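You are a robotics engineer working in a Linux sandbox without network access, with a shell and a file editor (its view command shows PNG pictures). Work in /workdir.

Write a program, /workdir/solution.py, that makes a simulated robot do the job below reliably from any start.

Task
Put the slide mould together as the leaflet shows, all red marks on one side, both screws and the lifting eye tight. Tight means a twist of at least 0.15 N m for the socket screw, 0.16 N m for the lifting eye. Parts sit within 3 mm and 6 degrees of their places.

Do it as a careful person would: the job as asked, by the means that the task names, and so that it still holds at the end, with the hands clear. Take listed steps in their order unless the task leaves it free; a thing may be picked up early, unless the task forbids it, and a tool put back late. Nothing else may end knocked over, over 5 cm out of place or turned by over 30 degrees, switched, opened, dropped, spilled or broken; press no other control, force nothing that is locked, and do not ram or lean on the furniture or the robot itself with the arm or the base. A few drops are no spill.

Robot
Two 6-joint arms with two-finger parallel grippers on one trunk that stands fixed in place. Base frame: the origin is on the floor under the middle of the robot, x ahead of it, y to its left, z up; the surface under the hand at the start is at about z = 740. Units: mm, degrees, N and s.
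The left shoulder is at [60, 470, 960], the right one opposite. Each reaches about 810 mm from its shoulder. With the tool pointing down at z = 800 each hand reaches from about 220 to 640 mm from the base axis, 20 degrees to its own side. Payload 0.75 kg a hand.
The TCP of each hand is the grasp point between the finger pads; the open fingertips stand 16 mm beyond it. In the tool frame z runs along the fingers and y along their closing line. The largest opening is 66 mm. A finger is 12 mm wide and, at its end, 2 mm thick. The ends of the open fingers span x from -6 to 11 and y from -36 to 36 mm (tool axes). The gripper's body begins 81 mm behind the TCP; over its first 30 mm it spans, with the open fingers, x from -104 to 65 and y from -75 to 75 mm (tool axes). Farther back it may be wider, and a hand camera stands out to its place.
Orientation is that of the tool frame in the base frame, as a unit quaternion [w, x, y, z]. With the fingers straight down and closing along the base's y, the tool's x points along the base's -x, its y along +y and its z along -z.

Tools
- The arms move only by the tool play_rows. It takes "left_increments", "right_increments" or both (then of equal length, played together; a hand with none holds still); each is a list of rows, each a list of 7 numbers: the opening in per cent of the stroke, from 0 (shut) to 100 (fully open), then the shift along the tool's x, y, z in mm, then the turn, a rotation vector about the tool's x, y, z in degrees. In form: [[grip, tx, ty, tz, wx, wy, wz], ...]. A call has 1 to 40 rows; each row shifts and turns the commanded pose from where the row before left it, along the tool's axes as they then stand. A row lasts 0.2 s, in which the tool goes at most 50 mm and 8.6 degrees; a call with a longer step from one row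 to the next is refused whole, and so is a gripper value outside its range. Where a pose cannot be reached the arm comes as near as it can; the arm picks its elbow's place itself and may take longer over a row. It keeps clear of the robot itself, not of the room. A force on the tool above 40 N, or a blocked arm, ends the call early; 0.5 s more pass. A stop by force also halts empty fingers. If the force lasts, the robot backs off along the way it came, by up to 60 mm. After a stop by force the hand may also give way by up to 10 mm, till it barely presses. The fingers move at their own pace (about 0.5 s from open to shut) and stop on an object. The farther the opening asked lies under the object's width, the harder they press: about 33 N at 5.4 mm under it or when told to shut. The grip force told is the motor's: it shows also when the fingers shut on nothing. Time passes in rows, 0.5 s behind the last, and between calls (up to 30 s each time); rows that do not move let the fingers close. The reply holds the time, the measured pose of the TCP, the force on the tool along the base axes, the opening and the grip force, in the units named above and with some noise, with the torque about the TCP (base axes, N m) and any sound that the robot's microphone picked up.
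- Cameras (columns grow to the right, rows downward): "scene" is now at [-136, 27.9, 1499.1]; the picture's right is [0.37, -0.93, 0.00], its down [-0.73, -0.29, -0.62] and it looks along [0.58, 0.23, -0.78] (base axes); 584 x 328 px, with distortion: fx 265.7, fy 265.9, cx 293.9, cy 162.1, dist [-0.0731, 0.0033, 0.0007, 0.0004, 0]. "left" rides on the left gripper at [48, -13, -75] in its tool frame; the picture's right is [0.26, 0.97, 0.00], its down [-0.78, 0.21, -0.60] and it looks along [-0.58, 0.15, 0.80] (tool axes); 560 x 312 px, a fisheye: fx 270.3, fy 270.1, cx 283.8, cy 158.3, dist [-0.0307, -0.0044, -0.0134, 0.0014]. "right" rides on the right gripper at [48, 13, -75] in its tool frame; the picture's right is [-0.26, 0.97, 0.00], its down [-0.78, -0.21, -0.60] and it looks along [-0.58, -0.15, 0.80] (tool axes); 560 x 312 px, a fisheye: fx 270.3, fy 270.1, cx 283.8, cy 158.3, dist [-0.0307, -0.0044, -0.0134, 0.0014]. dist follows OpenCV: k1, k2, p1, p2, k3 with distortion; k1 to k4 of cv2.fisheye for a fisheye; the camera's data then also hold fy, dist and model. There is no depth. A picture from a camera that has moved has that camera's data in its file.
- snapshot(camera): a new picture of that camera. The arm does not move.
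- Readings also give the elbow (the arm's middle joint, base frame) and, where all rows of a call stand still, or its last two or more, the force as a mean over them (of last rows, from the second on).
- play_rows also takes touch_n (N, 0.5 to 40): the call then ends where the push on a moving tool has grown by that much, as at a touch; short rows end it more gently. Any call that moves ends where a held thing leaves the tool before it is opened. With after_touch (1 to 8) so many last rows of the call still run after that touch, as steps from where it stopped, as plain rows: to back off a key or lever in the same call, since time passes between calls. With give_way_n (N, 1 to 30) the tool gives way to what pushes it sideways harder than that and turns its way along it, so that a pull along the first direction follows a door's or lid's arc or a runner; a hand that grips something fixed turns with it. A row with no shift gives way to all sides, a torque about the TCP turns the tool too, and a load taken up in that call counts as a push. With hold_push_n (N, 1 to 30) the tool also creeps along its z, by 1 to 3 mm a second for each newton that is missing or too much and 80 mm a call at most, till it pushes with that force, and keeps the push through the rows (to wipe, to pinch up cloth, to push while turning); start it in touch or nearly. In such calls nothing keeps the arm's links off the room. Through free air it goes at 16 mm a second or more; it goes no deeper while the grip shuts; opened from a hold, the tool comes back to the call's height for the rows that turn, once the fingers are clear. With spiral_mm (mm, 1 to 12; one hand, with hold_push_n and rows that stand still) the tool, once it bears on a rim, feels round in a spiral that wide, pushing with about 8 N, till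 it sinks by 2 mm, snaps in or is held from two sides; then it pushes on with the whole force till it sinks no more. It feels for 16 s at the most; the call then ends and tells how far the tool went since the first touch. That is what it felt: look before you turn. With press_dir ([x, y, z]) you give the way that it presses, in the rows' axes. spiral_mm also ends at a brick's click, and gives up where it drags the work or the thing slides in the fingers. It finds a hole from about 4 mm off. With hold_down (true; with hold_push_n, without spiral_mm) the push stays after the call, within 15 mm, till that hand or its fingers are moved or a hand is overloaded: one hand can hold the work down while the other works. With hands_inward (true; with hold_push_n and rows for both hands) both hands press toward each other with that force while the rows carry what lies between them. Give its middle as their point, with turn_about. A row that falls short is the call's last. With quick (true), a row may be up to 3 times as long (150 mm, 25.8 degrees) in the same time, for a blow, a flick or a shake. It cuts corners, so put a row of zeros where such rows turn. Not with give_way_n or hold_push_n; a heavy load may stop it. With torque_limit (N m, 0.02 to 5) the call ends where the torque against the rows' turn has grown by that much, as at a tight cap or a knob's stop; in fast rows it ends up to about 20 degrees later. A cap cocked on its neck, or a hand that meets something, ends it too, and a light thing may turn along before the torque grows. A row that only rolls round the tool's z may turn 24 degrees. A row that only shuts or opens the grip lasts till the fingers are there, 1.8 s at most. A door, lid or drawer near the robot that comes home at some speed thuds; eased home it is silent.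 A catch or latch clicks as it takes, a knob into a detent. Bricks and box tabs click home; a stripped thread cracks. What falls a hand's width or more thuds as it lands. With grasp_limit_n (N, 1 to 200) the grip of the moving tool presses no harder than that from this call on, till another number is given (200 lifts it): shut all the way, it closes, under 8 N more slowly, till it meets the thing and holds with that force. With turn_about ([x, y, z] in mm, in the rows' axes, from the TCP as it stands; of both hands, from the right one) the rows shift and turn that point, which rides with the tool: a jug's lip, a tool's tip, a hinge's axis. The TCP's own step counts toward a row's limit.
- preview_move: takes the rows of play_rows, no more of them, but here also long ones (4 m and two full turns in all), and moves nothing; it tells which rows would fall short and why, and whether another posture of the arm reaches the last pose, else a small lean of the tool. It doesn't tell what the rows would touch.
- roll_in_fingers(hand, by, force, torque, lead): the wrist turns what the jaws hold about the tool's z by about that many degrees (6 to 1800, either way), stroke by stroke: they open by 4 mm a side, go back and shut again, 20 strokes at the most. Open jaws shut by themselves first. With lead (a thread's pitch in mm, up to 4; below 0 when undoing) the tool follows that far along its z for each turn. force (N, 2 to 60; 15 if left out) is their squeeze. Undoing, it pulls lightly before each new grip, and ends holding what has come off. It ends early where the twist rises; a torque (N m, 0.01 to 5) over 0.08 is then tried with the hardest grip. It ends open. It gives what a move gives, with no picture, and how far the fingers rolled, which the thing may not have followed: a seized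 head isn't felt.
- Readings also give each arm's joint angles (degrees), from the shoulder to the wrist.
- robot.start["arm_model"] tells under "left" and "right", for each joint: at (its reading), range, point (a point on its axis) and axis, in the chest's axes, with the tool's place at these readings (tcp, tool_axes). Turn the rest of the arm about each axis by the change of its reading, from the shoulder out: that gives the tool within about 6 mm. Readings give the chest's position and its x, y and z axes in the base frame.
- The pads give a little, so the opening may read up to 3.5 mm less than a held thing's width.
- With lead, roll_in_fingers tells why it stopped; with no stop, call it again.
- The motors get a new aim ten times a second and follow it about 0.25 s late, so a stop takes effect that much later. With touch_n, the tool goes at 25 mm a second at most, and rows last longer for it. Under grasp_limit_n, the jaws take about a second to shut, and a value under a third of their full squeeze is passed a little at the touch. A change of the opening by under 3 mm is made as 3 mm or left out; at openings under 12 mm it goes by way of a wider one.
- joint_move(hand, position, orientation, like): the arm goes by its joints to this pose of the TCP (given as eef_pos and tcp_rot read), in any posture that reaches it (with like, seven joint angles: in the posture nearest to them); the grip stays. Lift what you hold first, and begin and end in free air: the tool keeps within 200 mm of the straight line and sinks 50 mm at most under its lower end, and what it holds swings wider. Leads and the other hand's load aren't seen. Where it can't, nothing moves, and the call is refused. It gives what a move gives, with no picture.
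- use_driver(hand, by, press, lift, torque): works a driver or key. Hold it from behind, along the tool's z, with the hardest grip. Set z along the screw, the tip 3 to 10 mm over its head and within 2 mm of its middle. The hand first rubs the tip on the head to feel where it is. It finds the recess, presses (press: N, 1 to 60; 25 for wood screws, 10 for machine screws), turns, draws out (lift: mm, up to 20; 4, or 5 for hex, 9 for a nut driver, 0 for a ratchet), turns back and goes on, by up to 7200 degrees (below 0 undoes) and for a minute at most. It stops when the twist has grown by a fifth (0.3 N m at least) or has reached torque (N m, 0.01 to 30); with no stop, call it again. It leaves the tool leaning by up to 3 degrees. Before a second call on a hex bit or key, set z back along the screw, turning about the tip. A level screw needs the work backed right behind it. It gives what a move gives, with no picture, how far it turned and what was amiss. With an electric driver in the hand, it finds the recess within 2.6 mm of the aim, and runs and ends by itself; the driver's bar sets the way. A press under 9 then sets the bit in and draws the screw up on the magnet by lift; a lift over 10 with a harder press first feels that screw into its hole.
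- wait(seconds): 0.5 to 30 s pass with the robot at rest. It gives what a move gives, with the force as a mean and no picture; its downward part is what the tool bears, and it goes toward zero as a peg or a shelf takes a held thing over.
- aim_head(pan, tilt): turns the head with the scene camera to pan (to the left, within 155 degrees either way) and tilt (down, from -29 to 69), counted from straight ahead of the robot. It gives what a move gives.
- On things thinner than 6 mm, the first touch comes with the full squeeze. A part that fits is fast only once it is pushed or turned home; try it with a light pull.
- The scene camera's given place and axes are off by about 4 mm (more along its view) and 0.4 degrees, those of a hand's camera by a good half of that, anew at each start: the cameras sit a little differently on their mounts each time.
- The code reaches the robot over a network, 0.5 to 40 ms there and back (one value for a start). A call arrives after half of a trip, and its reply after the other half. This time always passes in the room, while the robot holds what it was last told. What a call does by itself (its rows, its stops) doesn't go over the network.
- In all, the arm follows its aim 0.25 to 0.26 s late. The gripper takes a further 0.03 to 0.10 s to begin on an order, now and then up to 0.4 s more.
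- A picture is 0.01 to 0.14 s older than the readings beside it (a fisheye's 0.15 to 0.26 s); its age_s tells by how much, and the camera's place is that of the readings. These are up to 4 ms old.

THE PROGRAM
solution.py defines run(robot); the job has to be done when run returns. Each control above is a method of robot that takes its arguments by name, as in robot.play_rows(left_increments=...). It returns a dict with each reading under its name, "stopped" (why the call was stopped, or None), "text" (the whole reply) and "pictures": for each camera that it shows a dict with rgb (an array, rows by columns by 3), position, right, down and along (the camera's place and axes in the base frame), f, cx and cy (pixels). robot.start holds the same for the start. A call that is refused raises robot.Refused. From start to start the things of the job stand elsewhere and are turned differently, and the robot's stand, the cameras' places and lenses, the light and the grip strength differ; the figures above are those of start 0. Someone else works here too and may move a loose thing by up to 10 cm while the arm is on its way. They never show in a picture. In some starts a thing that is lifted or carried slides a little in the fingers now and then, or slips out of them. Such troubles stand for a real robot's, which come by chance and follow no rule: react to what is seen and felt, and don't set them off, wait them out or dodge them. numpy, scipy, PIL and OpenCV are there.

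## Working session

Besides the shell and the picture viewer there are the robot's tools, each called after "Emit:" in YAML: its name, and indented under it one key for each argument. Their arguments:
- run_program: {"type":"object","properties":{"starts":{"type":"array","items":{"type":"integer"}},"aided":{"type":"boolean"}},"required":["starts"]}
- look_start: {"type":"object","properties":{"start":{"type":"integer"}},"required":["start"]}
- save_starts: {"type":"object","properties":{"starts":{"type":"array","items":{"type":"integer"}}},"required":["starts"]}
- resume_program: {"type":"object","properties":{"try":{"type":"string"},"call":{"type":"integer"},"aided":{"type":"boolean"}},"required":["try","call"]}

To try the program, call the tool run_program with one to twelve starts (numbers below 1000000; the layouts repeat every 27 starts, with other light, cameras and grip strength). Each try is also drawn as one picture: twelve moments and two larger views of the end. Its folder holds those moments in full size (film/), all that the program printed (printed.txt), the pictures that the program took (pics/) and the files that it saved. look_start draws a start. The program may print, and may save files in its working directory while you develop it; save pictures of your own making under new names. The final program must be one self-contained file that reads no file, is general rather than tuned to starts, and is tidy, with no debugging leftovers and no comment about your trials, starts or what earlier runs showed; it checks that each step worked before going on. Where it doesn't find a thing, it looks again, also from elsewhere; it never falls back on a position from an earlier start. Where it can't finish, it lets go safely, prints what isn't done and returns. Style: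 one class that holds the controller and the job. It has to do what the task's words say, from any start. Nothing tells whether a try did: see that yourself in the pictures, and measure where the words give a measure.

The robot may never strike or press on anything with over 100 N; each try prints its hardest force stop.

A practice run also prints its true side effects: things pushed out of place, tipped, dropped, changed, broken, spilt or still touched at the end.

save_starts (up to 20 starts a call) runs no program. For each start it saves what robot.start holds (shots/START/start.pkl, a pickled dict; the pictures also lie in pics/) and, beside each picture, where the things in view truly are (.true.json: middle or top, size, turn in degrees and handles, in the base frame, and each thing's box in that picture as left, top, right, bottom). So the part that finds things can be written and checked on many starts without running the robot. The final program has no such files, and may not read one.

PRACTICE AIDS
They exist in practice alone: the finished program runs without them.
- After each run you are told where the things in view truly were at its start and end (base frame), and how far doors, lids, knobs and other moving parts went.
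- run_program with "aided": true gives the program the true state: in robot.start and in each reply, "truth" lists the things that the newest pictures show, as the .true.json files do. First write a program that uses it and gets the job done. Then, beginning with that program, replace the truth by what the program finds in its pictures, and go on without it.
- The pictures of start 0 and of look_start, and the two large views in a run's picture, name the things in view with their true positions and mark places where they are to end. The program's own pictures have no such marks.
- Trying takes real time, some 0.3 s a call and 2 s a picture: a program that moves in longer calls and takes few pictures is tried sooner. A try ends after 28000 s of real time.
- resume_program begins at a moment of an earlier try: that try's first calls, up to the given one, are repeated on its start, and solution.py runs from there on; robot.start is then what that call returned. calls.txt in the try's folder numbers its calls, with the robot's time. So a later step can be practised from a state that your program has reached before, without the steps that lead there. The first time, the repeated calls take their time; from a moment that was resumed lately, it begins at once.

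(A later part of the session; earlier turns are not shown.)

```bash
cd /workdir; ls; wc -l src/*.py dev/g_debug.py
```

```text
dev
old
pics
runs
shots
solution.py
src
start0
v
   195 src/a_geom.py
   153 src/b_shapes.py
   222 src/c_vision.py
   167 src/d_arm.py
   417 src/e_plan.py
   866 src/f_job.py
    81 dev/g_debug.py
  2101 total
```

```bash
cd /workdir; cat src/f_job.py
```

```text
# ---------------------------------------------------------------- the job

TABLE_AREA = (170, 760, -440, 660)
NUDGE = 125.0
TRIES = 12
PITCH = 1.25
TWIST = 0.24
HOLD_STARTS = [(0, 0, 0, 4), (0, 0, 0, 9), (7, 0, 0, 6), (-7, 0, 0, 6), (0, 0, 5, 4), (0, 0, -5, 4), (0, 5, 0, 6),
               (0, -5, 0, 6), (0, 0, 11, 4), (0, 0, -10, 4), (15, 0, 0, 6), (-15, 0, 0, 6), (26, 0, 0, 6), (-26, 0, 0, 6)]
SURVEY = {'left': [('base', 0, 0), ('base', 0, -70), ('base', 0, 70), ('top plate', 0, 0), ('cavity plate', -15, 0),
                   ('top plate', 15, 60)],
          'right': [('rack', 0, 0), ('rack', 0, 70), ('rack', -15, -70), ('core', -10, 0), ('base', 20, 0),
                    ('base', 20, 60)]}


def new_thing(name, on=None, place=None):
    """It stands at place on another thing, or on the table; pose is None while it is held or lost.

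    A lost part was last at the point last, and may have dropped into one of its homes."""
    return Record(name=name, kind=KINDS[name], shape=SHAPES[name], pose=None, on=on, place=place, seat=None, last=None,
                  homes=[], barred=set(), turned=0.0, stuck=False, done=False)


def square(point, half):
    return point[0] - half, point[0] + half, point[1] - half, point[1] + half


def coloured(view, kind, pose):
    """How much of a part's colour a picture shows where such a part would be."""
    return sample(view, view.colours[kind.colour], carry(pose, kind.inner)[None]).mean()


def middle_of(thing, pose=None):
    return carry(thing.pose if pose is None else pose, thing.kind.middle)


class MouldJob:
    """Works the robot's arms and cameras, and puts the slide mould together with them."""

    def __init__(self, robot):
        self.robot, self.now = robot, robot.start
        self.arms = [new_arm('left', 1), new_arm('right', -1)]
        self.things = [new_thing(name) for name in ('base', 'top plate', 'cavity plate', 'core', 'rack', 'insert', 'bush', 'eye')]
        self.base, self.rack = self.thing('base'), self.thing('rack')
        self.things += [new_thing(name, self.rack, frame(place)) for name, place in RACKED]
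        self.scene = self.wall = self.offside = self.clutter = None
        self.calibrated = False

    # ------------------------------------------------------------ readings and moves

    def call(self, tool, **options):
        reply = getattr(self.robot, tool)(**options)
        if 'time_s' in reply:
            self.now = reply
        self.record(tool, options, reply)  #D
        return reply

    def reading(self, arm, name):
        return self.now[f'{arm.name}_{name}']

    def told_pose(self, arm):
        return pose_of(self.reading(arm, 'eef_pos'), self.reading(arm, 'tcp_rot'))

    def joints(self, arm):
        """The joint angles as read; the tool's pose tells them more finely than their own readings."""
        joints, spare = solve(arm.told, self.told_pose(arm))
        return joints if spare > 0.5 else np.delete(self.reading(arm, 'joint angles'), 2)

    def tool(self, arm):
        """Where the tool truly is."""
        return pose_at(arm, self.joints(arm) + arm.zeros)

    def sync(self, arm):
        """Sets the command, which is no longer known after a stop, to a pose at which the arm stays where it is."""
        joints = self.joints(arm)
        aim = joints - (lag_terms(arm, joints, np.zeros(6)) * arm.lag).sum(1)
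        pose = pose_at(arm.told, aim)
        try:
            self.call('joint_move', hand=arm.name, position=pose[:3, 3].tolist(), like=np.insert(aim, 2, 0).tolist(),
                      orientation=np.roll(Rotation.from_matrix(pose[:3, :3]).as_quat(), 1).tolist())
        except self.robot.Refused:
            self.log('  sync refused')  #D
            aim = joints
        arm.aim = aim

    def play(self, arm, aims=(), still=0, **options):
        """Takes the command through joint angles, then holds it for some rows. Gives why it was stopped, or None."""
        if arm.aim is None:
            self.sync(arm)
        steps = []
        poses = [pose_at(arm.told, joints) for joints in [arm.aim, *aims]]
        for start, end in zip(poses, poses[1:]):
            step = step_between(start, end)
            count = int(max(np.linalg.norm(step[:3]) / 48, np.linalg.norm(step[3:]) / 8.4)) + 1
            stages = [between(start, end, index / count) for index in range(count + 1)]
            steps += [step_between(a, b).tolist() for a, b in zip(stages, stages[1:])]
        rows = [[100 * arm.opening / STROKE, *step] for step in steps + [[0] * 6] * still]
        for first in range(0, len(rows), 40):
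            reply = self.call('play_rows', **{f'{arm.name}_increments': rows[first:first + 40]}, **options)
            stop = reply['stopped'] or ('out of reach' if 'out of reach' in reply['text'] else None)
            if stop or 'spiral_mm' in options:
                for other in self.arms:
                    other.aim = None
                self.sync(arm)
                if arm.part and 'left the tool' in str(stop):
                    self.miss(arm)
                return stop
        arm.aim = [arm.aim, *aims][-1]
        return None

    def glide(self, arm, path, free=True, **options):
        """Takes the arm through true joint angles, ahead of its lag. In free air it learns that lag, and must get there."""
        if arm.aim is None:
            self.sync(arm)
        here = self.joints(arm)
        lag, run, aims = here - arm.aim, np.zeros(6), []
        for joints in path - arm.zeros:
            change = joints - here
            run = np.where(change * run >= 0, run + change, change)
            expected = (lag_terms(arm, joints, np.sign(change)) * arm.lag).sum(1)
            lag = lag + (expected - lag) * (1 - np.exp(-np.abs(change) / 0.2))
            aims.append(joints - lag)
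            here = joints
        arm.parked = False
        stop = self.play(arm, aims, **options)
        self.note_lag(arm, here, run, free and not stop)  #D
        if free and stop:
            raise RuntimeError(f'the {arm.name} arm did not get there: {stop}')
        if free:
            learn_lag(arm, here, run, self.joints(arm) - arm.aim)
        return stop

    def line(self, arm, pose, step=15, **options):
        return self.glide(arm, joint_path(arm, straight(arm, self.tool(arm), pose, step)), **options)

    def rise(self, arm, height):
        """Goes straight up, slowly at first."""
        start = self.tool(arm)
        self.line(arm, raised(start, 10), 4, free=False)
        self.line(arm, raised(start, height), 8)

    def travel(self, arm, pose):
        """Takes the tool to a pose, over all that stands in its way, with the other arm parked."""
        for other in self.arms:
            if other is not arm:
                self.park(other)
        self.glide(arm, way_to(arm, self.room(), self.tool(arm), pose))

    def park(self, arm):
        if not arm.parked:
            self.glide(arm, way_to(arm, self.room(), self.tool(arm), arm.park))
            arm.parked = True

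    def grip(self, arm, opening):
        """Moves the fingers, and gives the opening that they come to."""
        arm.opening = opening
        for _ in range(3):
            if not self.play(arm, still=3):
                break
        return self.reading(arm, 'opening')

    def seek(self, arm, force):
        """Feels for a hole in a spiral, pressing straight down."""
        down = -self.told_pose(arm)[2, :3]
        self.play(arm, still=10, hold_push_n=force, spiral_mm=4, press_dir=down.tolist())

    # ------------------------------------------------------------ what stands where

    def thing(self, name):
        return next(thing for thing in self.things if thing.name == name)

    def riders(self, thing):
        return [other for other in self.things if other.on is thing]

    def standing(self, but=None):
        """The things whose places are known, leaving out one and what it carries."""
        return [thing for thing in self.things
                if thing.pose is not None and (but is None or (thing is not but and thing.on is not but))]

    def room(self, but=None):
        return new_room(self.standing(but), self.wall, self.clutter)

    def settle(self, thing, pose):
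        """Notes where a thing is, and with it all that it carries. None: its place isn't known."""
        if pose is not None and thing.kind.large and thing.on is None:
            pose = flat(*pose[:2, 3], TABLE, yaw_of(pose))
        thing.pose = pose
        for rider in self.riders(thing):
            rider.pose = None if pose is None else pose @ rider.place

    def lodge(self, part, home):
        """Notes that a part stands at a place on another thing."""
        part.on, part.place, part.seat = home.on, home.place, home.seat
        self.settle(part, home.on.pose @ home.place)

    def uproot(self, thing):
        """Notes that a thing is no longer where it was."""
        thing.last = thing.pose[:3, 3]
        thing.homes = [Record(on=thing.on, place=thing.place, seat=thing.seat)] if thing.on else []
        thing.on = thing.seat = None
        self.settle(thing, None)

    def miss(self, arm):
        """Notes that the held part has gone."""
        part, arm.part, arm.load = arm.part, None, None
        part.last = carry(self.tool(arm), arm.hold[:3, 3])
        raise RuntimeError(f'the {part.name} slipped out of the fingers')

    # ------------------------------------------------------------ looking

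    def look(self, arm):
        """A picture from a hand's camera. The first ones tell, by the fingers, how the camera is mounted."""
        self.call('wait', seconds=0.5)
        view = new_view(self.call('snapshot', camera=arm.name)['pictures'][arm.name])
        arm.opening_read = self.reading(arm, 'opening')
        if len(arm.mounts) < 6 and not arm.part:
            told = view.pose = inverse(self.told_pose(arm)) @ view.pose
            fingers = new_body(finger_shape(arm.opening_read), np.eye(4))
            found = fit(view, [fingers], told, (2, 2, 3.5, 0.25, 0.25, 0.25), 6)
            arm.mounts.append((found.score, step_between(found.pose, told)))
            best = max(score for score, _ in arm.mounts)
            arm.mount = moved(told, np.median([step for score, step in arm.mounts if score > best - 0.08], 0))
            self.log('mount', arm.name, found.score, arm.mounts[-1][1])  #D
        arm.view = view
        self.note_view(arm, view)  #D
        return aimed(arm, self.tool(arm), arm.opening_read)

    def look_at(self, arms, tools_of, bodies):
        """Looks at some bodies from the first safe pose, among those offered for each arm, that shows them well."""
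        room, offers = self.room(), []
        for arm in arms:
            points = bulk(arm)
            for rank, tool in enumerate(tools_of(arm)):
                tool = within_reach(arm, tool)
                cost = posture_costs(arm, tool)
                if np.isfinite(cost) and headroom(room.wide, tool, points) > (8 if self.calibrated else 40):
                    view = aimed(arm, tool, max(arm.opening, arm.opening_read if arm.part else 0))
                    others = self.near(bodies[0].pose[:3, 3]) + [body for body in bodies if not hasattr(body, 'kind')]
                    shown = sum(len(visible(view, body, others)) for body in bodies)
                    offers.append((shown, rank + 0.3 * cost + arm.parked, arm, tool))
        if not offers:
            raise RuntimeError('there is no place from which to look')
        most = max(offer[0] for offer in offers)
        _, _, arm, tool = min((offer for offer in offers if offer[0] >= 0.7 * most), key=lambda offer: offer[1])
        self.travel(arm, tool)
        return self.look(arm)

    def look_over(self, arms, body, point, distance, rolls=(0, 80, -80)):
        """Looks at a body from well above it."""
        return self.look_at(arms, lambda arm: viewpoints(arm, point, distance, (0, -20, 20, 40, 55), rolls), [body])

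    def near(self, point, but=None):
        return [thing for thing in self.standing(but)
                if np.linalg.norm(thing.pose[:2, 3] - point[:2]) < (300 if thing.kind.large else 150)]

    def measure(self, view, thing, pose, doubt, spread=None):
        """Fits a thing, with all that it carries, to a picture, starting from a pose."""
        kind = thing.kind
        if spread is None and not kind.large:
            spread = (5, 5, 0, 0, 0, 0 if kind.round and abs(pose[2, 2]) > 0.9 else 10)
        elif spread is None and not view.fisheye:
            spread = (5, 5, 0 if self.calibrated else 5, 0, 0, 4)
        elif spread is None:
            spread = (5, 5, 1.5, 0.3, 0.3, 3) if self.calibrated else (12, 12, 12, 4, 4, 4)
        bodies = [new_body(kind.shape, pose)] + [new_body(rider.shape, pose @ rider.place) for rider in self.riders(thing)]
        origin = frame(middle_of(thing, pose))
        tinted = thing.name == 'eye' and origin[2, 3] < TABLE + 20
        found = fit(view, bodies, origin, spread, doubt, self.near(origin[:3, 3], thing), tinted)
        found.pose = found.pose @ inverse(origin) @ pose
        return found

    def marks(self, thing, rest):
        """The colours by which a thing shows: on the rack, those of its parts; on the base, those of its highest plate."""
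        riders = self.riders(thing)
        plates = [rider for rider in riders if rider.name.endswith('plate')]
        if plates:
            plate = max(plates, key=lambda rider: rider.place[2, 3])
            return [(colour, weight, points if colour == 'any' else carry(plate.place, points))
                    for colour, weight, points in plate.kind.marks[0]]
        marks = list(thing.kind.marks[rest])
        for rider in riders if thing is self.rack else []:
            for colour, weight, points in rider.kind.marks[0]:
                points = carry(rider.place, points)
                share = {'pin': 0.05, 'washer': 0.1, 'screw': 0.2}.get(rider.name, 0.25)
                marks.append((colour, weight * share, points[points[:, 2] > 22][:10]))
        return [mark for mark in marks if len(mark[2])]

    def guesses(self, view, thing, area, count=3):
        """Where, within an area of the table, a picture may show a thing; the likeliest first."""
        kind, found = thing.kind, []
        for index, rest in enumerate(kind.rests):
            turns = [0] if kind.round and abs(rest[2, 2]) > 0.9 else range(0, 360, 5 if kind.large else 15)
            for colour, pose in spot(view, self.marks(thing, index), area, turns, 3 if kind.large else 2,
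                                     self.standing(thing), count,
                                     lambda places: kind.large | ~self.offside[cells_of(places)]):
                found.append(self.measure(view, thing, pose @ rest, 8 if kind.large else 5))
                found[-1].colour = colour
        found.sort(key=lambda guess: -guess.score - guess.colour)
        self.note_guesses(view, thing, found)  #D
        return found

    def track(self, view, thing, widely=True):
< truncated lines 303-569 >
            raise RuntimeError(f'the fingers did not close on the {part.name} as they should')
        offset = carry(inverse(self.tool(arm)) @ pose @ grasp.pose, grasp.middle) - grasp.middle
        arm.hold = frame(offset * (1, 0, 1)) @ inverse(grasp.pose) @ grasp.droop
        arm.part, arm.grasp = part, grasp
        arm.load = Record(place=carry(arm.hold, part.kind.middle), mass=part.kind.mass)
        height = max(45, part.seat.entry + 25 if part.seat else 0)
        self.uproot(part)
        part.barred.clear()
        part.stuck, part.turned = False, 0.0
        self.rise(arm, height)
        self.check_grip(arm)
        self.weigh_up(self.look(arm), arm)
        return True

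    def check_grip(self, arm):
        if self.reading(arm, 'opening') < 0.4 * arm.grasp.width:
            self.miss(arm)

    def let_go(self, arm, pose, seat=None):
        """Opens the fingers on a part that has come to rest at a pose, and rises clear of it."""
        part, grasp = arm.part, arm.grasp
        top = carry(pose, part.kind.points)[:, 2].max() - carry(self.tool(arm), TIPS)[:, 2].min()
        arm.part = arm.load = None
        if seat:
            self.lodge(part, Record(on=self.base, place=inverse(self.base.pose) @ pose, seat=seat))
        else:
            self.settle(part, pose)
        self.grip(arm, grasp.width + 4 if seat and seat.tight else grasp.opening)
        self.rise(arm, max(45, top + 15))

    def set_down(self, arm, pose):
        """Puts the held part on the table."""
        tool = raised(pose @ inverse(arm.hold), arm.grasp.short)
        self.travel(arm, raised(tool, 30))
        self.check_grip(arm)
        self.line(arm, raised(tool, 12), 8)
        arm.load = None
        self.line(arm, raised(tool, 0.5 if arm.grasp.short else -1.5), 4, free=False)
        shift = (self.tool(arm) @ arm.hold - pose)[:3, 3]
        self.log('  set down', shift)  #D
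        self.let_go(arm, shifted(pose, shift * (1, 1, 0)))

    def line_up(self, arm, seat, place):
        """Brings the held part just over its seat, by sight. Gives the pose that it is to come to."""
        part = arm.part
        above = raised(self.base.pose @ place @ inverse(arm.hold), seat.entry + 18)
        ahead, aside = unit(above[:3, 0] * (1, 1, 0)), unit(above[:3, 1] * (1, 1, 0))
        steps = [100 * ahead, 110 * aside, -110 * aside, 70 * ahead + 70 * aside, 70 * ahead - 70 * aside]
        offers = [shifted(above, step + 12 * Z) for step in steps]
        if not part.name.endswith('plate'):
            offers = [above, raised(above, 15), raised(above, 35), shifted(above, 40 * ahead + 30 * Z)]
        before = self.base.pose
        view = self.look_at([arm], lambda arm: offers, [self.base] + self.riders(self.base))
        self.check_grip(arm)
        self.weigh_up(view, arm)
        close = self.keep_up_with(view, arm, self.base)
        goal = self.base.pose @ place
        if not close or np.linalg.norm((self.base.pose - before)[:2, 3]) > 15:
            if not np.isfinite(grasp_costs(arm, self.room(), goal[None], arm.grasp, seat, True)[0]):
                raise RuntimeError('the base has been moved')
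            self.travel(arm, raised(goal @ inverse(arm.hold), seat.entry + 30))
            self.track(self.look(arm), self.base, widely=False)
            goal = self.base.pose @ place
        if np.linalg.norm((self.tool(arm) @ arm.hold - goal)[:2, 3]) > 12:
            self.line(arm, raised(goal @ inverse(arm.hold), seat.entry + 30), 12)
            self.line(arm, raised(goal @ inverse(arm.hold), seat.entry + 14), 8)
            self.weigh_up(self.look(arm), arm)
        return goal

    def lower(self, arm, seat, goal):
        """Lowers the held part into its seat, feeling for the way where it catches. Tells whether it got there."""
        tool, last = goal @ inverse(arm.hold), max(seat.short, arm.grasp.short)
        self.line(arm, raised(tool, max(seat.entry, last) + 3), 4)
        self.log('  over seat', step_between(goal, self.tool(arm) @ arm.hold))  #D
        depths = [depth for depth in np.arange(seat.entry - 7, last + 2, -10)] + [last]
        for depth in depths:
            final = depth == last
            if final:
                load, arm.load = arm.load, None if not last else arm.load
            self.line(arm, raised(tool, depth - (2.5 if final and not last else 0)), 3, free=False)
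            gap = (self.tool(arm) - tool)[:3, 3]
            self.log('  lowered to', depth, gap, self.reading(arm, 'ft_force'))  #D
            if gap[2] > depth + (2 if final else 3.5) and seat.entry > 2:
                self.seek(arm, 8)
                gap = (self.tool(arm) - tool)[:3, 3]
                self.log('  sought', gap)  #D
                if gap[2] > depth + (2.5 if final else 3.5):
                    arm.load = load if final else arm.load
                    return False
            if gap[2] < last + 1:
                break
            tool = shifted(tool, gap * (1, 1, 0))
        return True

    def put_in(self, arm, seat, pose):
        """Puts the held part into a seat on the base. The eye gets its first turn there, so that it stands."""
        part, place = arm.part, inverse(self.base.pose) @ pose
        part.homes.append(Record(on=self.base, place=place, seat=seat))
        for _ in range(3):
            goal = self.line_up(arm, seat, place)
            if self.lower(arm, seat, goal):
                break
            self.rise(arm, max(15, seat.entry + 18 - (self.tool(arm) @ arm.hold - goal)[2, 3]))
        else:
            raise RuntimeError(f'the {part.name} does not go in')
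        if seat.thread and part.name == 'eye':
            start = self.tool(arm)
            foot = (goal[:3, 3] + carry(start, arm.hold[:3, 3])) / 2
            self.glide(arm, first_stroke(arm, self.room(), raised(start, -2), foot), free=False)
            part.turned = -turn_of(self.tool(arm) @ inverse(start))[2] % 360
            self.log('  first stroke', part.turned, (self.tool(arm) @ arm.hold - goal)[:3, 3])  #D
            goal = goal @ flat(0, 0, 0, -part.turned)
        self.let_go(arm, goal, seat)

    # ------------------------------------------------------------ tightening, pressing and checking

    def tighten(self, part):
        """Turns a screw or the eye, which stands in its thread, stroke by stroke till it is tight."""
        seat, room, eye = part.seat, self.room(part), part.name == 'eye'
        foot = carry(self.base.pose, seat.place[:3, 3])
        plans = [plan for plan in (strokes_at(arm, room, foot, eye) for arm in self.arms) if plan]
        if not plans:
            raise RuntimeError(f'there is no room to turn the {part.name}')
        strokes = min(plans, key=lambda plan: plan.cost)
        arm, facing_now, shift = strokes.arm, heading(part.pose[:3, 1]), np.zeros(3)
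        self.log('STROKES', arm.name, strokes.cost, strokes.lean, len(strokes.poses))  #D

        def next_stroke():
            poses = [shifted(pose, shift + Z * max(0, strokes.fall - part.turned / 360 * PITCH)) for pose in strokes.poses]
            askew = [abs((heading(pose[:3, 1]) - facing_now + 90) % 180 - 90) * eye for pose in poses[:-4]]
            return poses[next((index for index, angle in enumerate(askew) if angle < 5.5), int(np.argmin(askew))):]

        arm.opening = strokes.opening + 6
        self.travel(arm, raised(next_stroke()[0], 40))
        if not self.track(self.look(arm), self.base, widely=False):
            self.keep_up_with(self.look(arm), arm, self.base)
            raise RuntimeError('the base has been moved')
        shift = (carry(self.base.pose, seat.place[:3, 3]) - foot) * (1, 1, 0)
        self.line(arm, next_stroke()[0], 6, free=False)
        full = 360 * seat.thread / PITCH
        for _ in range(int(2 * full / (10 * len(strokes.poses))) + 8):
            poses = next_stroke()
            self.grip(arm, strokes.opening)
            self.glide(arm, way_back(arm, self.tool(arm), poses), free=False)
            width = self.grip(arm, 0)
            if not -4 < width - strokes.width < 3:
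                raise RuntimeError(f'the fingers lost the {part.name} while turning it')
            start = self.joints(arm)
            stop = self.glide(arm, joint_path(arm, poses[1:]), free=False, torque_limit=TWIST)
            angle = sweep_of(arm, start, self.joints(arm))
            part.turned += angle
            facing_now = heading(self.tool(arm)[:3, 1])
            self.note_stroke(arm, part, part.turned, angle, width, stop, poses)  #D
            if stop and part.turned > 0.6 * full and angle < 35:
                break
        else:
            raise RuntimeError(f'the {part.name} does not get tight')
        self.grip(arm, strokes.opening)
        self.rise(arm, 45)
        part.place = seat.place @ flat(0, 0, -seat.thread, facing_now - 90 - yaw_of(self.base.pose))
        self.settle(self.base, self.base.pose)

    def press(self, part):
        """Pushes a part down with the tips of the shut fingers. Gives how far over its seat it is felt to be then."""
        home = self.base.pose @ part.seat.place
        tools = np.array([pose @ new_grasp((0, 0, 0), 0, lean, 0, 0, depth=0).pose
                          for lean in (0, -15, 15, -30, 30) for pose in spins_of(frame(carry(home, part.kind.crown)))])
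        room, offers = self.room(part), []
        for arm in self.arms:
            turns = np.array([np.linalg.norm(step_between(self.tool(arm), tool)[3:]) for tool in tools])
            costs = tool_costs(arm, room, raised_all(tools, 2), finger_points(0), 30)
            costs += turns / 60 + 8 * (1 + tools[:, 2, 2]) + 2 * arm.parked
            offers.append((costs.min(), arm, tools[costs.argmin()]))
        cost, arm, tool = min(offers, key=lambda offer: offer[0])
        height = (part.pose - home)[2, 3]
        if np.isfinite(cost):
            arm.opening = 0
            self.travel(arm, raised(tool, max(0, height) + 25))
            self.line(arm, raised(tool, max(0, height) + 10), 5)
            self.line(arm, raised(tool, -12), 3, free=False)
            self.log('  pressed', (self.tool(arm) - tool)[:3, 3], self.reading(arm, 'ft_force'))  #D
            height = (self.tool(arm) - tool)[2, 3]
            self.line(arm, raised(tool, height + 10), 4, free=False)
            self.line(arm, raised(tool, height + 45), 10)
            arm.opening = 40
        return height

    def finish(self, part):
        """Sees to it that a part in its seat is home there and tight; else it is stuck, and has to be put in anew."""
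        def height():
            if not self.inspect(part):
                self.uproot(part)
                raise RuntimeError(f'the {part.name} is not in its place')
            return part.place[2, 3] - seat.place[2, 3]

        seat = part.seat
        gap = height()
        if seat.thread and gap < 4:
            self.tighten(part)
            gap = height() + seat.thread
        elif gap > 2 or part.name.endswith('plug'):
            gap = self.press(part)
            gap = min(gap, height())
        part.done, part.stuck = gap < 2.5, gap > 2.5 and part.turned < 360
        if part.done:
            part.place = seat.place @ flat(0, 0, -seat.thread, yaw_of(part.place) * seat.spins)
            self.settle(self.base, self.base.pose)
        self.note_done(part, gap)  #D

    # ------------------------------------------------------------ the whole job

    def hop(self, part, seat):
        """Takes a part one hop toward its seat; once it is seen to be home there, it is done."""
        for thing in [self.base] + [home.on for home in part.homes] + [part.on, part]:
            if thing and thing.pose is None:
                self.find(thing)
        if part.seat is not seat or part.stuck:
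            route = self.plan(part, seat)
            if not self.take(part, route):
                return
            if route.seat:
                self.put_in(route.arm, route.seat, route.end)
            else:
                self.set_down(route.arm, route.end)
        if part.seat is seat:
            self.finish(part)

    def recover(self):
        """Puts down what a hand still holds, and lifts the hands clear."""
        for arm in self.arms:
            if arm.part:
                kind, room = arm.part.kind, self.room()
                stations = table_stations(kind, [arm], room, kind.rests)
                costs = [grasp_costs(arm, room, station.poses, arm.grasp, None, True) + station.cost for station in stations]
                best = min(range(len(costs)), key=lambda index: costs[index].min())
                self.set_down(arm, stations[best].poses[costs[best].argmin()])
            elif not arm.parked:
                self.grip(arm, max(arm.opening, min(STROKE, self.reading(arm, 'opening') + 6)))
                self.rise(arm, 50)

    def assemble(self, name, seat):
        """Brings a part of that name into its seat, by as many hops and tries as it takes."""
        def remoteness(part):
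            return min(np.linalg.norm((part.pose - arm.root)[:2, 3]) for arm in self.arms) if part.pose is not None else 999

        part = min((thing for thing in self.things if thing.name == name and not thing.done), key=remoteness)
        trouble = None
        for _ in range(TRIES):
            try:
                if trouble:
                    self.recover()
                trouble = None
                self.hop(part, seat)
            except (RuntimeError, self.robot.Refused) as error:
                trouble = error
                self.log('TROUBLE', trouble)  #D
            if part.done:
                return
        raise RuntimeError(trouble or f'the {name} could not be put in its place')

    def get_ready(self):
        self.wall, self.clutter = np.zeros((len(MAP_X), len(MAP_Y))), np.zeros((len(MAP_X), len(MAP_Y)), bool)
        self.offside = self.clutter
        self.call('aim_head', pan=5, tilt=55)
        self.survey()
        self.calibrate_arms()
        self.survey()
        for name in ('insert', 'bush', 'eye'):
            self.locate(self.thing(name), thorough=False)
        self.note_world()  #D

    def leave_off(self):
        """Lets go of whatever is held, and takes both hands clear."""
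        for _ in range(3):
            try:
                self.recover()
                for arm in self.arms:
                    self.park(arm)
                return
            except (RuntimeError, self.robot.Refused) as trouble:
                print(f'While taking the hands clear: {trouble}.')

    def run(self):
        steps = list(STEPS)
        try:
            self.get_ready()
            while steps:
                self.assemble(*steps[0])
                steps.pop(0)
            print('The mould is put together.')
        except (RuntimeError, self.robot.Refused) as trouble:
            print(f'Stopped: {trouble}. Not done: {", ".join(name for name, _ in steps)}.')
        self.leave_off()


def run(robot):
    MouldJob(robot).run()
```

```bash
cd /workdir; sed -n 300,572p src/f_job.py
```

```text
        return found

    def track(self, view, thing, widely=True):
        """Tells whether a picture shows a thing at its known place or, widely, as far off as someone may have moved it."""
        found = self.measure(view, thing, thing.pose, 5)
        self.note_fit('track', view, thing, found)  #D
        if found.score < thing.kind.sure + 0.15 and widely:
            for guess in self.guesses(view, thing, square(thing.pose[:3, 3], NUDGE)):
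                likely = not thing.kind.large or angle_between(guess.pose[:3, 0], thing.pose[:3, 0]) < 60
                if likely and guess.score > found.score + 0.05 and guess.colour > thing.kind.plain / 2:
                    found = guess
        if found.score > thing.kind.sure:
            self.settle(thing, found.pose)
        return found.score > thing.kind.sure

    def keep_up_with(self, view, arm, thing):
        """Tracks a thing in a close picture, and else in one from farther off. Tells whether the close one did."""
        if self.track(view, thing):
            return True
        if not self.track(self.look_over([arm], thing, middle_of(thing), 300), thing):
            self.uproot(thing)
            raise RuntimeError(f'the {thing.name} is not where it was')
        return False

    def sight(self, view, part):
        """Tells whether a picture shows a part on the thing that carries it, and notes just where."""
        found = self.measure(view, part, part.pose, 3, (2, 2, 0, 0, 0, 0 if part.kind.round else 6))
        self.note_fit('sight', view, part, found)  #D
        if found.score > 0.35:
            part.pose, part.place = found.pose, inverse(part.on.pose) @ found.pose
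        return found.score > 0.35

    def inspect(self, part):
        """Looks how a part lies at its noted place on the base or the rack; tells whether it is there."""
        kind, carrier, nominal = part.kind, part.on, part.place
        spread = (0.7, 0.7, 4, 0, 0, 0) if kind.round else (2, 2, 4, 2, 2, 2) if kind.large else (0.7, 0.7, 4, 1, 1, 15)
        heights = np.arange(0, (part.seat.entry if part.seat else 0) + 5, 4.5)
        point = carry(part.pose, kind.crown)

        def offers(arm, again):
            tool = self.tool(arm)
            close = [moved(tool, (*back, 0, 0, 0)) for back in ((0, 0, 0), (0, 0, -30), (40, 0, -40), (90, 0, -60))]
            far = viewpoints(arm, point, 240 if kind.large else 180, (0, -20, 20, 40), (80, -80) if again else (0, 80, -80))
            return far if again or np.linalg.norm(tool[:3, 3] - point) > 130 else close + far

        for again in (False, True):
            view = self.look_at(self.arms, lambda arm: offers(arm, again), [part])
            part.on = None
            under = self.measure(view, carrier, carrier.pose, 3)
            part.on = carrier
            self.note_fit('under', view, carrier, under)  #D
            pose = (under.pose if under.score > 0.45 else carrier.pose) @ nominal
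            fits = [self.measure(view, part, raised(pose, height), 2.5, spread) for height in heights]
            found = max(fits, key=lambda found: found.score - 0.003 * abs((found.pose - pose)[2, 3]))
            shown = kind.colour not in ('yellow', 'red') or coloured(view, kind, found.pose) > 0.25
            self.note_fit('seated', view, part, found)  #D
            self.log('  lies', step_between(pose, found.pose), coloured(view, kind, found.pose))  #D
            if found.score > kind.sure - 0.05 and shown and (found.pose - pose)[2, 3] > -6:
                part.place = nominal @ inverse(pose) @ found.pose
                self.settle(carrier, pose @ inverse(nominal))
                return True
        return False

    def weigh_up(self, view, arm):
        """Finds how the part lies in the fingers."""
        part, pivot = arm.part, frame(arm.grasp.middle)
        bare = Record(**{**vars(view), 'pose': arm.mount, 'screens': view.screens[:1]})
        spread = (2, 1, 2, 4, 5, 2) if part.kind.large else (2, 1, 2, 1, 3, 0) if part.kind.round else (2, 1, 2, 4, 4, 3)
        best = None
        for pitch, roll, slide, doubt in HOLD_STARTS:
            start = pivot @ frame(axes=turn((roll, pitch, 0))) @ inverse(pivot) @ arm.hold @ frame(slide * Z)
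            found = fit(bare, [new_body(part.shape, start)], pivot, spread, doubt)
            if best is None or found.score > best.score + 0.04:
                best = Record(score=found.score, pose=found.pose @ inverse(pivot) @ start, seen=found.seen)
            if best.score > 0.7:
                break
        self.note_hold(bare, arm, best)  #D
        if best.score > 0.5 and sum(best.seen) >= 8:
            arm.hold = best.pose
        view.screens[1:] = [new_body(part.shape, inverse(arm.mount) @ arm.hold)]

    # ------------------------------------------------------------ getting to know the place

    def survey(self):
        """Finds the large things, and what else is in the way, in a picture from the head."""
        for arm in self.arms:
            self.park(arm)
        view = self.scene = new_view(self.call('snapshot', camera='scene')['pictures']['scene'])
        large = [thing for thing in self.things[:5] if thing.on is None]
        if self.calibrated:
            steady = [body for thing in large if thing.pose is not None for body in [thing] + self.riders(thing)]
            found = fit(view, steady, view.pose, (6, 6, 8, 0.5, 0.5, 0.5), 12)
            view.pose = view.pose @ inverse(found.pose) @ view.pose
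            self.log('scene camera', found.scores)  #D
        for thing in large:
            if thing.pose is not None and self.measure(view, thing, thing.pose, 3).score > 0.55:
                continue
            best = self.guesses(view, thing, TABLE_AREA)[0]
            if best.score > 0.45:
                self.settle(thing, best.pose)
        self.offside, self.clutter = table_map(view, self.standing())
        self.wall = back_wall(self.offside)

    def first_sight(self, view, thing):
        """Finds a large thing in a picture from a hand whose place is as yet some degrees and centimetres off."""
        best = None
        for _, pose in spot(view, self.marks(thing, 0), square(thing.pose[:3, 3], 45),
                            yaw_of(thing.pose) + np.arange(-9, 10, 3), 3, [], 2):
            ray = view.pose[:3, 3] - pose[:3, 3]
            for height in (0, -14, 14):
                found = self.measure(view, thing, shifted(pose, ray / ray[2] * height), 10)
                again = self.measure(view, thing, found.pose, 10) if found.score < 0.75 else found
                best = max([found, again] + [best] * bool(best), key=lambda guess: guess.score)
                if best.score > 0.75:
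                    return best
        return best

    def calibrate_arms(self):
        """Looks at the large things from several sides with each hand, to learn where the arms truly point."""
        sightings = []
        for arm in self.arms:
            self.look(arm)
            own = []
            for name, tilt, roll in SURVEY[arm.name] + [(name, tilt - 10, roll + 35) for name, tilt, roll in SURVEY[arm.name]]:
                thing = self.thing(name)
                if thing.pose is None or len(own) == 6:
                    continue
                tilts = tilt + np.array([0, 10, -10, 20, -20, 30, 40])
                try:
                    view = self.look_at([arm], lambda arm: viewpoints(arm, thing.pose[:3, 3], 260, tilts, [roll], 885), [thing])
                except RuntimeError:
                    continue
                found = self.first_sight(view, thing)
                self.note_fit('first', view, thing, found)  #D
                if found.score > 0.62:
                    own.append(new_sighting(arm, self.joints(arm), view, thing, found))
            if len(own) < 3:
                raise RuntimeError(f'the {arm.name} hand sees too little to find its bearings')
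            sightings += own
        guesses = {thing.name: thing.pose for thing in self.standing()}
        while True:
            places, misfits = calibrate(self.arms, sightings, guesses)
            self.log('misfits', misfits)  #D
            if misfits.max() < 2.5 or len(sightings) <= 8:
                break
            sightings.pop(misfits.argmax())
        for name, pose in places.items():
            self.settle(self.thing(name), pose)
        self.calibrated = True
        self.note_calibration()  #D

    def confirm(self, part, pose):
        """Looks closely, from two sides, at a place on the table where a part may lie; tells whether it does."""
        kind, found = part.kind, []
        for rolls in ((0, 80, -80), (-70, 70, 130, -130, 20)):
            point = middle_of(part, pose)
            try:
                view = self.look_over(self.arms, new_body(part.shape, pose), point, 250 if kind.large else 190, rolls)
            except RuntimeError:
                break
            likely = [guess for guess in self.guesses(view, part, square(point, 12 if found else 35), 4)
                      if guess.score > kind.sure + (-0.08 if found else 0.03) and guess.colour > kind.plain]
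            if not likely or found and np.linalg.norm(middle_of(part, likely[0].pose) - point) > 5:
                return False
            found.append(likely[0])
            pose = likely[0].pose
        if found:
            self.settle(part, max(found, key=lambda guess: guess.score).pose)
        return bool(found)

    def locate(self, part, thorough=True):
        """Finds a part on the table: where it last was, from the head, and else by going over it with the hands."""
        tried = []

        def follow(view, area, most):
            for guess in self.guesses(view, part, area, 10):
                point = middle_of(part, guess.pose)
                near = min(np.linalg.norm((point - arm.root[:3, 3])[:2]) for arm in self.arms) < 770
                fresh = all(np.linalg.norm(point - other) > 25 for other in tried)
                if most and near and fresh and guess.score + guess.colour > 0.55 and guess.colour > part.kind.plain / 2:
                    tried.append(point)
                    most -= 1
                    if self.confirm(part, guess.pose):
                        return True
            return False

        def search(point, distance):
            try:
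                view = self.look_over(self.arms, new_body(SHAPES['insert'], frame(point)), point, distance)
            except RuntimeError:
                return False
            return follow(view, square(point, distance / 2), 2)

        if part.last is not None and search(np.r_[part.last[:2], TABLE], 300):
            return
        if not follow(self.scene, TABLE_AREA, 5) and thorough and not any(search(point, 340) for point in SWEEP):
            raise RuntimeError(f'the {part.name} is nowhere to be seen')

    def find(self, thing):
        """Finds a lost thing: in a place into which it may have dropped, or else on the table."""
        for home in sorted(thing.homes, key=lambda home: np.linalg.norm(carry(home.on.pose, home.place[:3, 3]) - thing.last)):
            if np.linalg.norm((carry(home.on.pose, home.place[:3, 3]) - thing.last)[:2]) < 120:
                self.lodge(thing, home)
                if self.inspect(thing):
                    return
                thing.on = thing.seat = thing.pose = None
        self.survey()
        if thing.pose is None:
            self.locate(thing)

    # ------------------------------------------------------------ taking and putting

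    def plan(self, part, seat):
        """The next hop of a part on its way to its seat."""
        kind, room = part.kind, self.room(part)
        goal = self.base.pose @ seat.place
        stations = [new_station(spins_of(part.pose) if kind.round else [part.pose], part.seat)]
        stations += table_stations(kind, self.arms, room, kind.rests[:1])
        if part.name == 'eye':
            stations += [new_station([pose], EYE_STAND) for pose in spins_of(self.base.pose @ EYE_STAND.place)]
        stations.append(new_station(spins_of(goal) if seat.spins else [goal], seat))
        route = best_route(kind, self.arms, room, stations, part.barred)
        if route is None and part.barred:
            part.barred.clear()
            return self.plan(part, seat)
        if route is None:
            raise RuntimeError(f'there is no way to take the {part.name} to its place')
        self.note_route(part, route)  #D
        return route

    def take(self, part, route):
        """Picks a part up. Gives False if it has been moved, so that the plan no longer holds."""
        arm, grasp = route.arm, route.grasp
        spin, planned = inverse(part.pose) @ route.start, route.start @ grasp.pose
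        top = carry(route.start, part.kind.points)[:, 2].max()
        clear = max(25, top - carry(planned, TIPS)[:, 2].min() + 9)
        arm.opening = grasp.opening
        backs = [(90, 0, -95), (60, 0, -130), (0, 0, -100)] if part.kind.large else [(0, 0, -HOVER), (30, 0, -HOVER - 20)]
        offers = [moved(planned, (*back, 0, 0, 0)) for back in backs] + [raised(planned, HOVER + 25), raised(planned, 150)]
        before, view = part.pose, self.look_at([arm], lambda arm: offers, [part])
        if not self.keep_up_with(view, arm, part.on or part):
            return False
        if part.on and not self.sight(view, part) and not self.inspect(part):
            self.uproot(part)
            raise RuntimeError(f'the {part.name} is not where it was')
        pose = part.pose
        if part.kind.round and abs(before[2, 2]) > 0.9:
            spin = frame(axes=pose[:3, :3].T @ route.start[:3, :3])
        tool = pose @ spin @ grasp.pose
        if np.linalg.norm(tool[:3, 3] - planned[:3, 3]) > 12 or np.linalg.norm(step_between(planned, tool)[3:]) > 12:
            return False
        if np.linalg.norm((self.tool(arm) - tool)[:2, 3]) > 12:
            self.line(arm, raised(tool, max(clear, 0.8 * (self.tool(arm) - tool)[2, 3])))
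        self.line(arm, raised(tool, clear), 10)
        view = self.look(arm)
        if not self.track(view, part.on or part, widely=False) or part.on and not self.sight(view, part):
            part.barred.add((arm.name, route.number))
            return False
        pose = part.pose @ spin
        tool = pose @ grasp.pose
        self.line(arm, raised(tool, -3.5 if grasp.floor == 0 and part.on is None else 0), 6, free=grasp.floor != 0)
        error = self.tool(arm)[:3, 3] - tool[:3, 3]
        self.log('  at grasp', error)  #D
        part.barred.add((arm.name, route.number))
        if error[2] > 3.5:
            raise RuntimeError(f'the fingers did not get down to the {part.name}')
        width = self.grip(arm, 0)
        self.log('  shut', width, 'of', grasp.width)  #D
        if not -5 < width - grasp.width < 2.5:
            self.grip(arm, grasp.opening)
            raise RuntimeError(f'the fingers did not close on the {part.name} as they should')
        offset = carry(inverse(self.tool(arm)) @ pose @ grasp.pose, grasp.middle) - grasp.middle
        arm.hold = frame(offset * (1, 0, 1)) @ inverse(grasp.pose) @ grasp.droop
```

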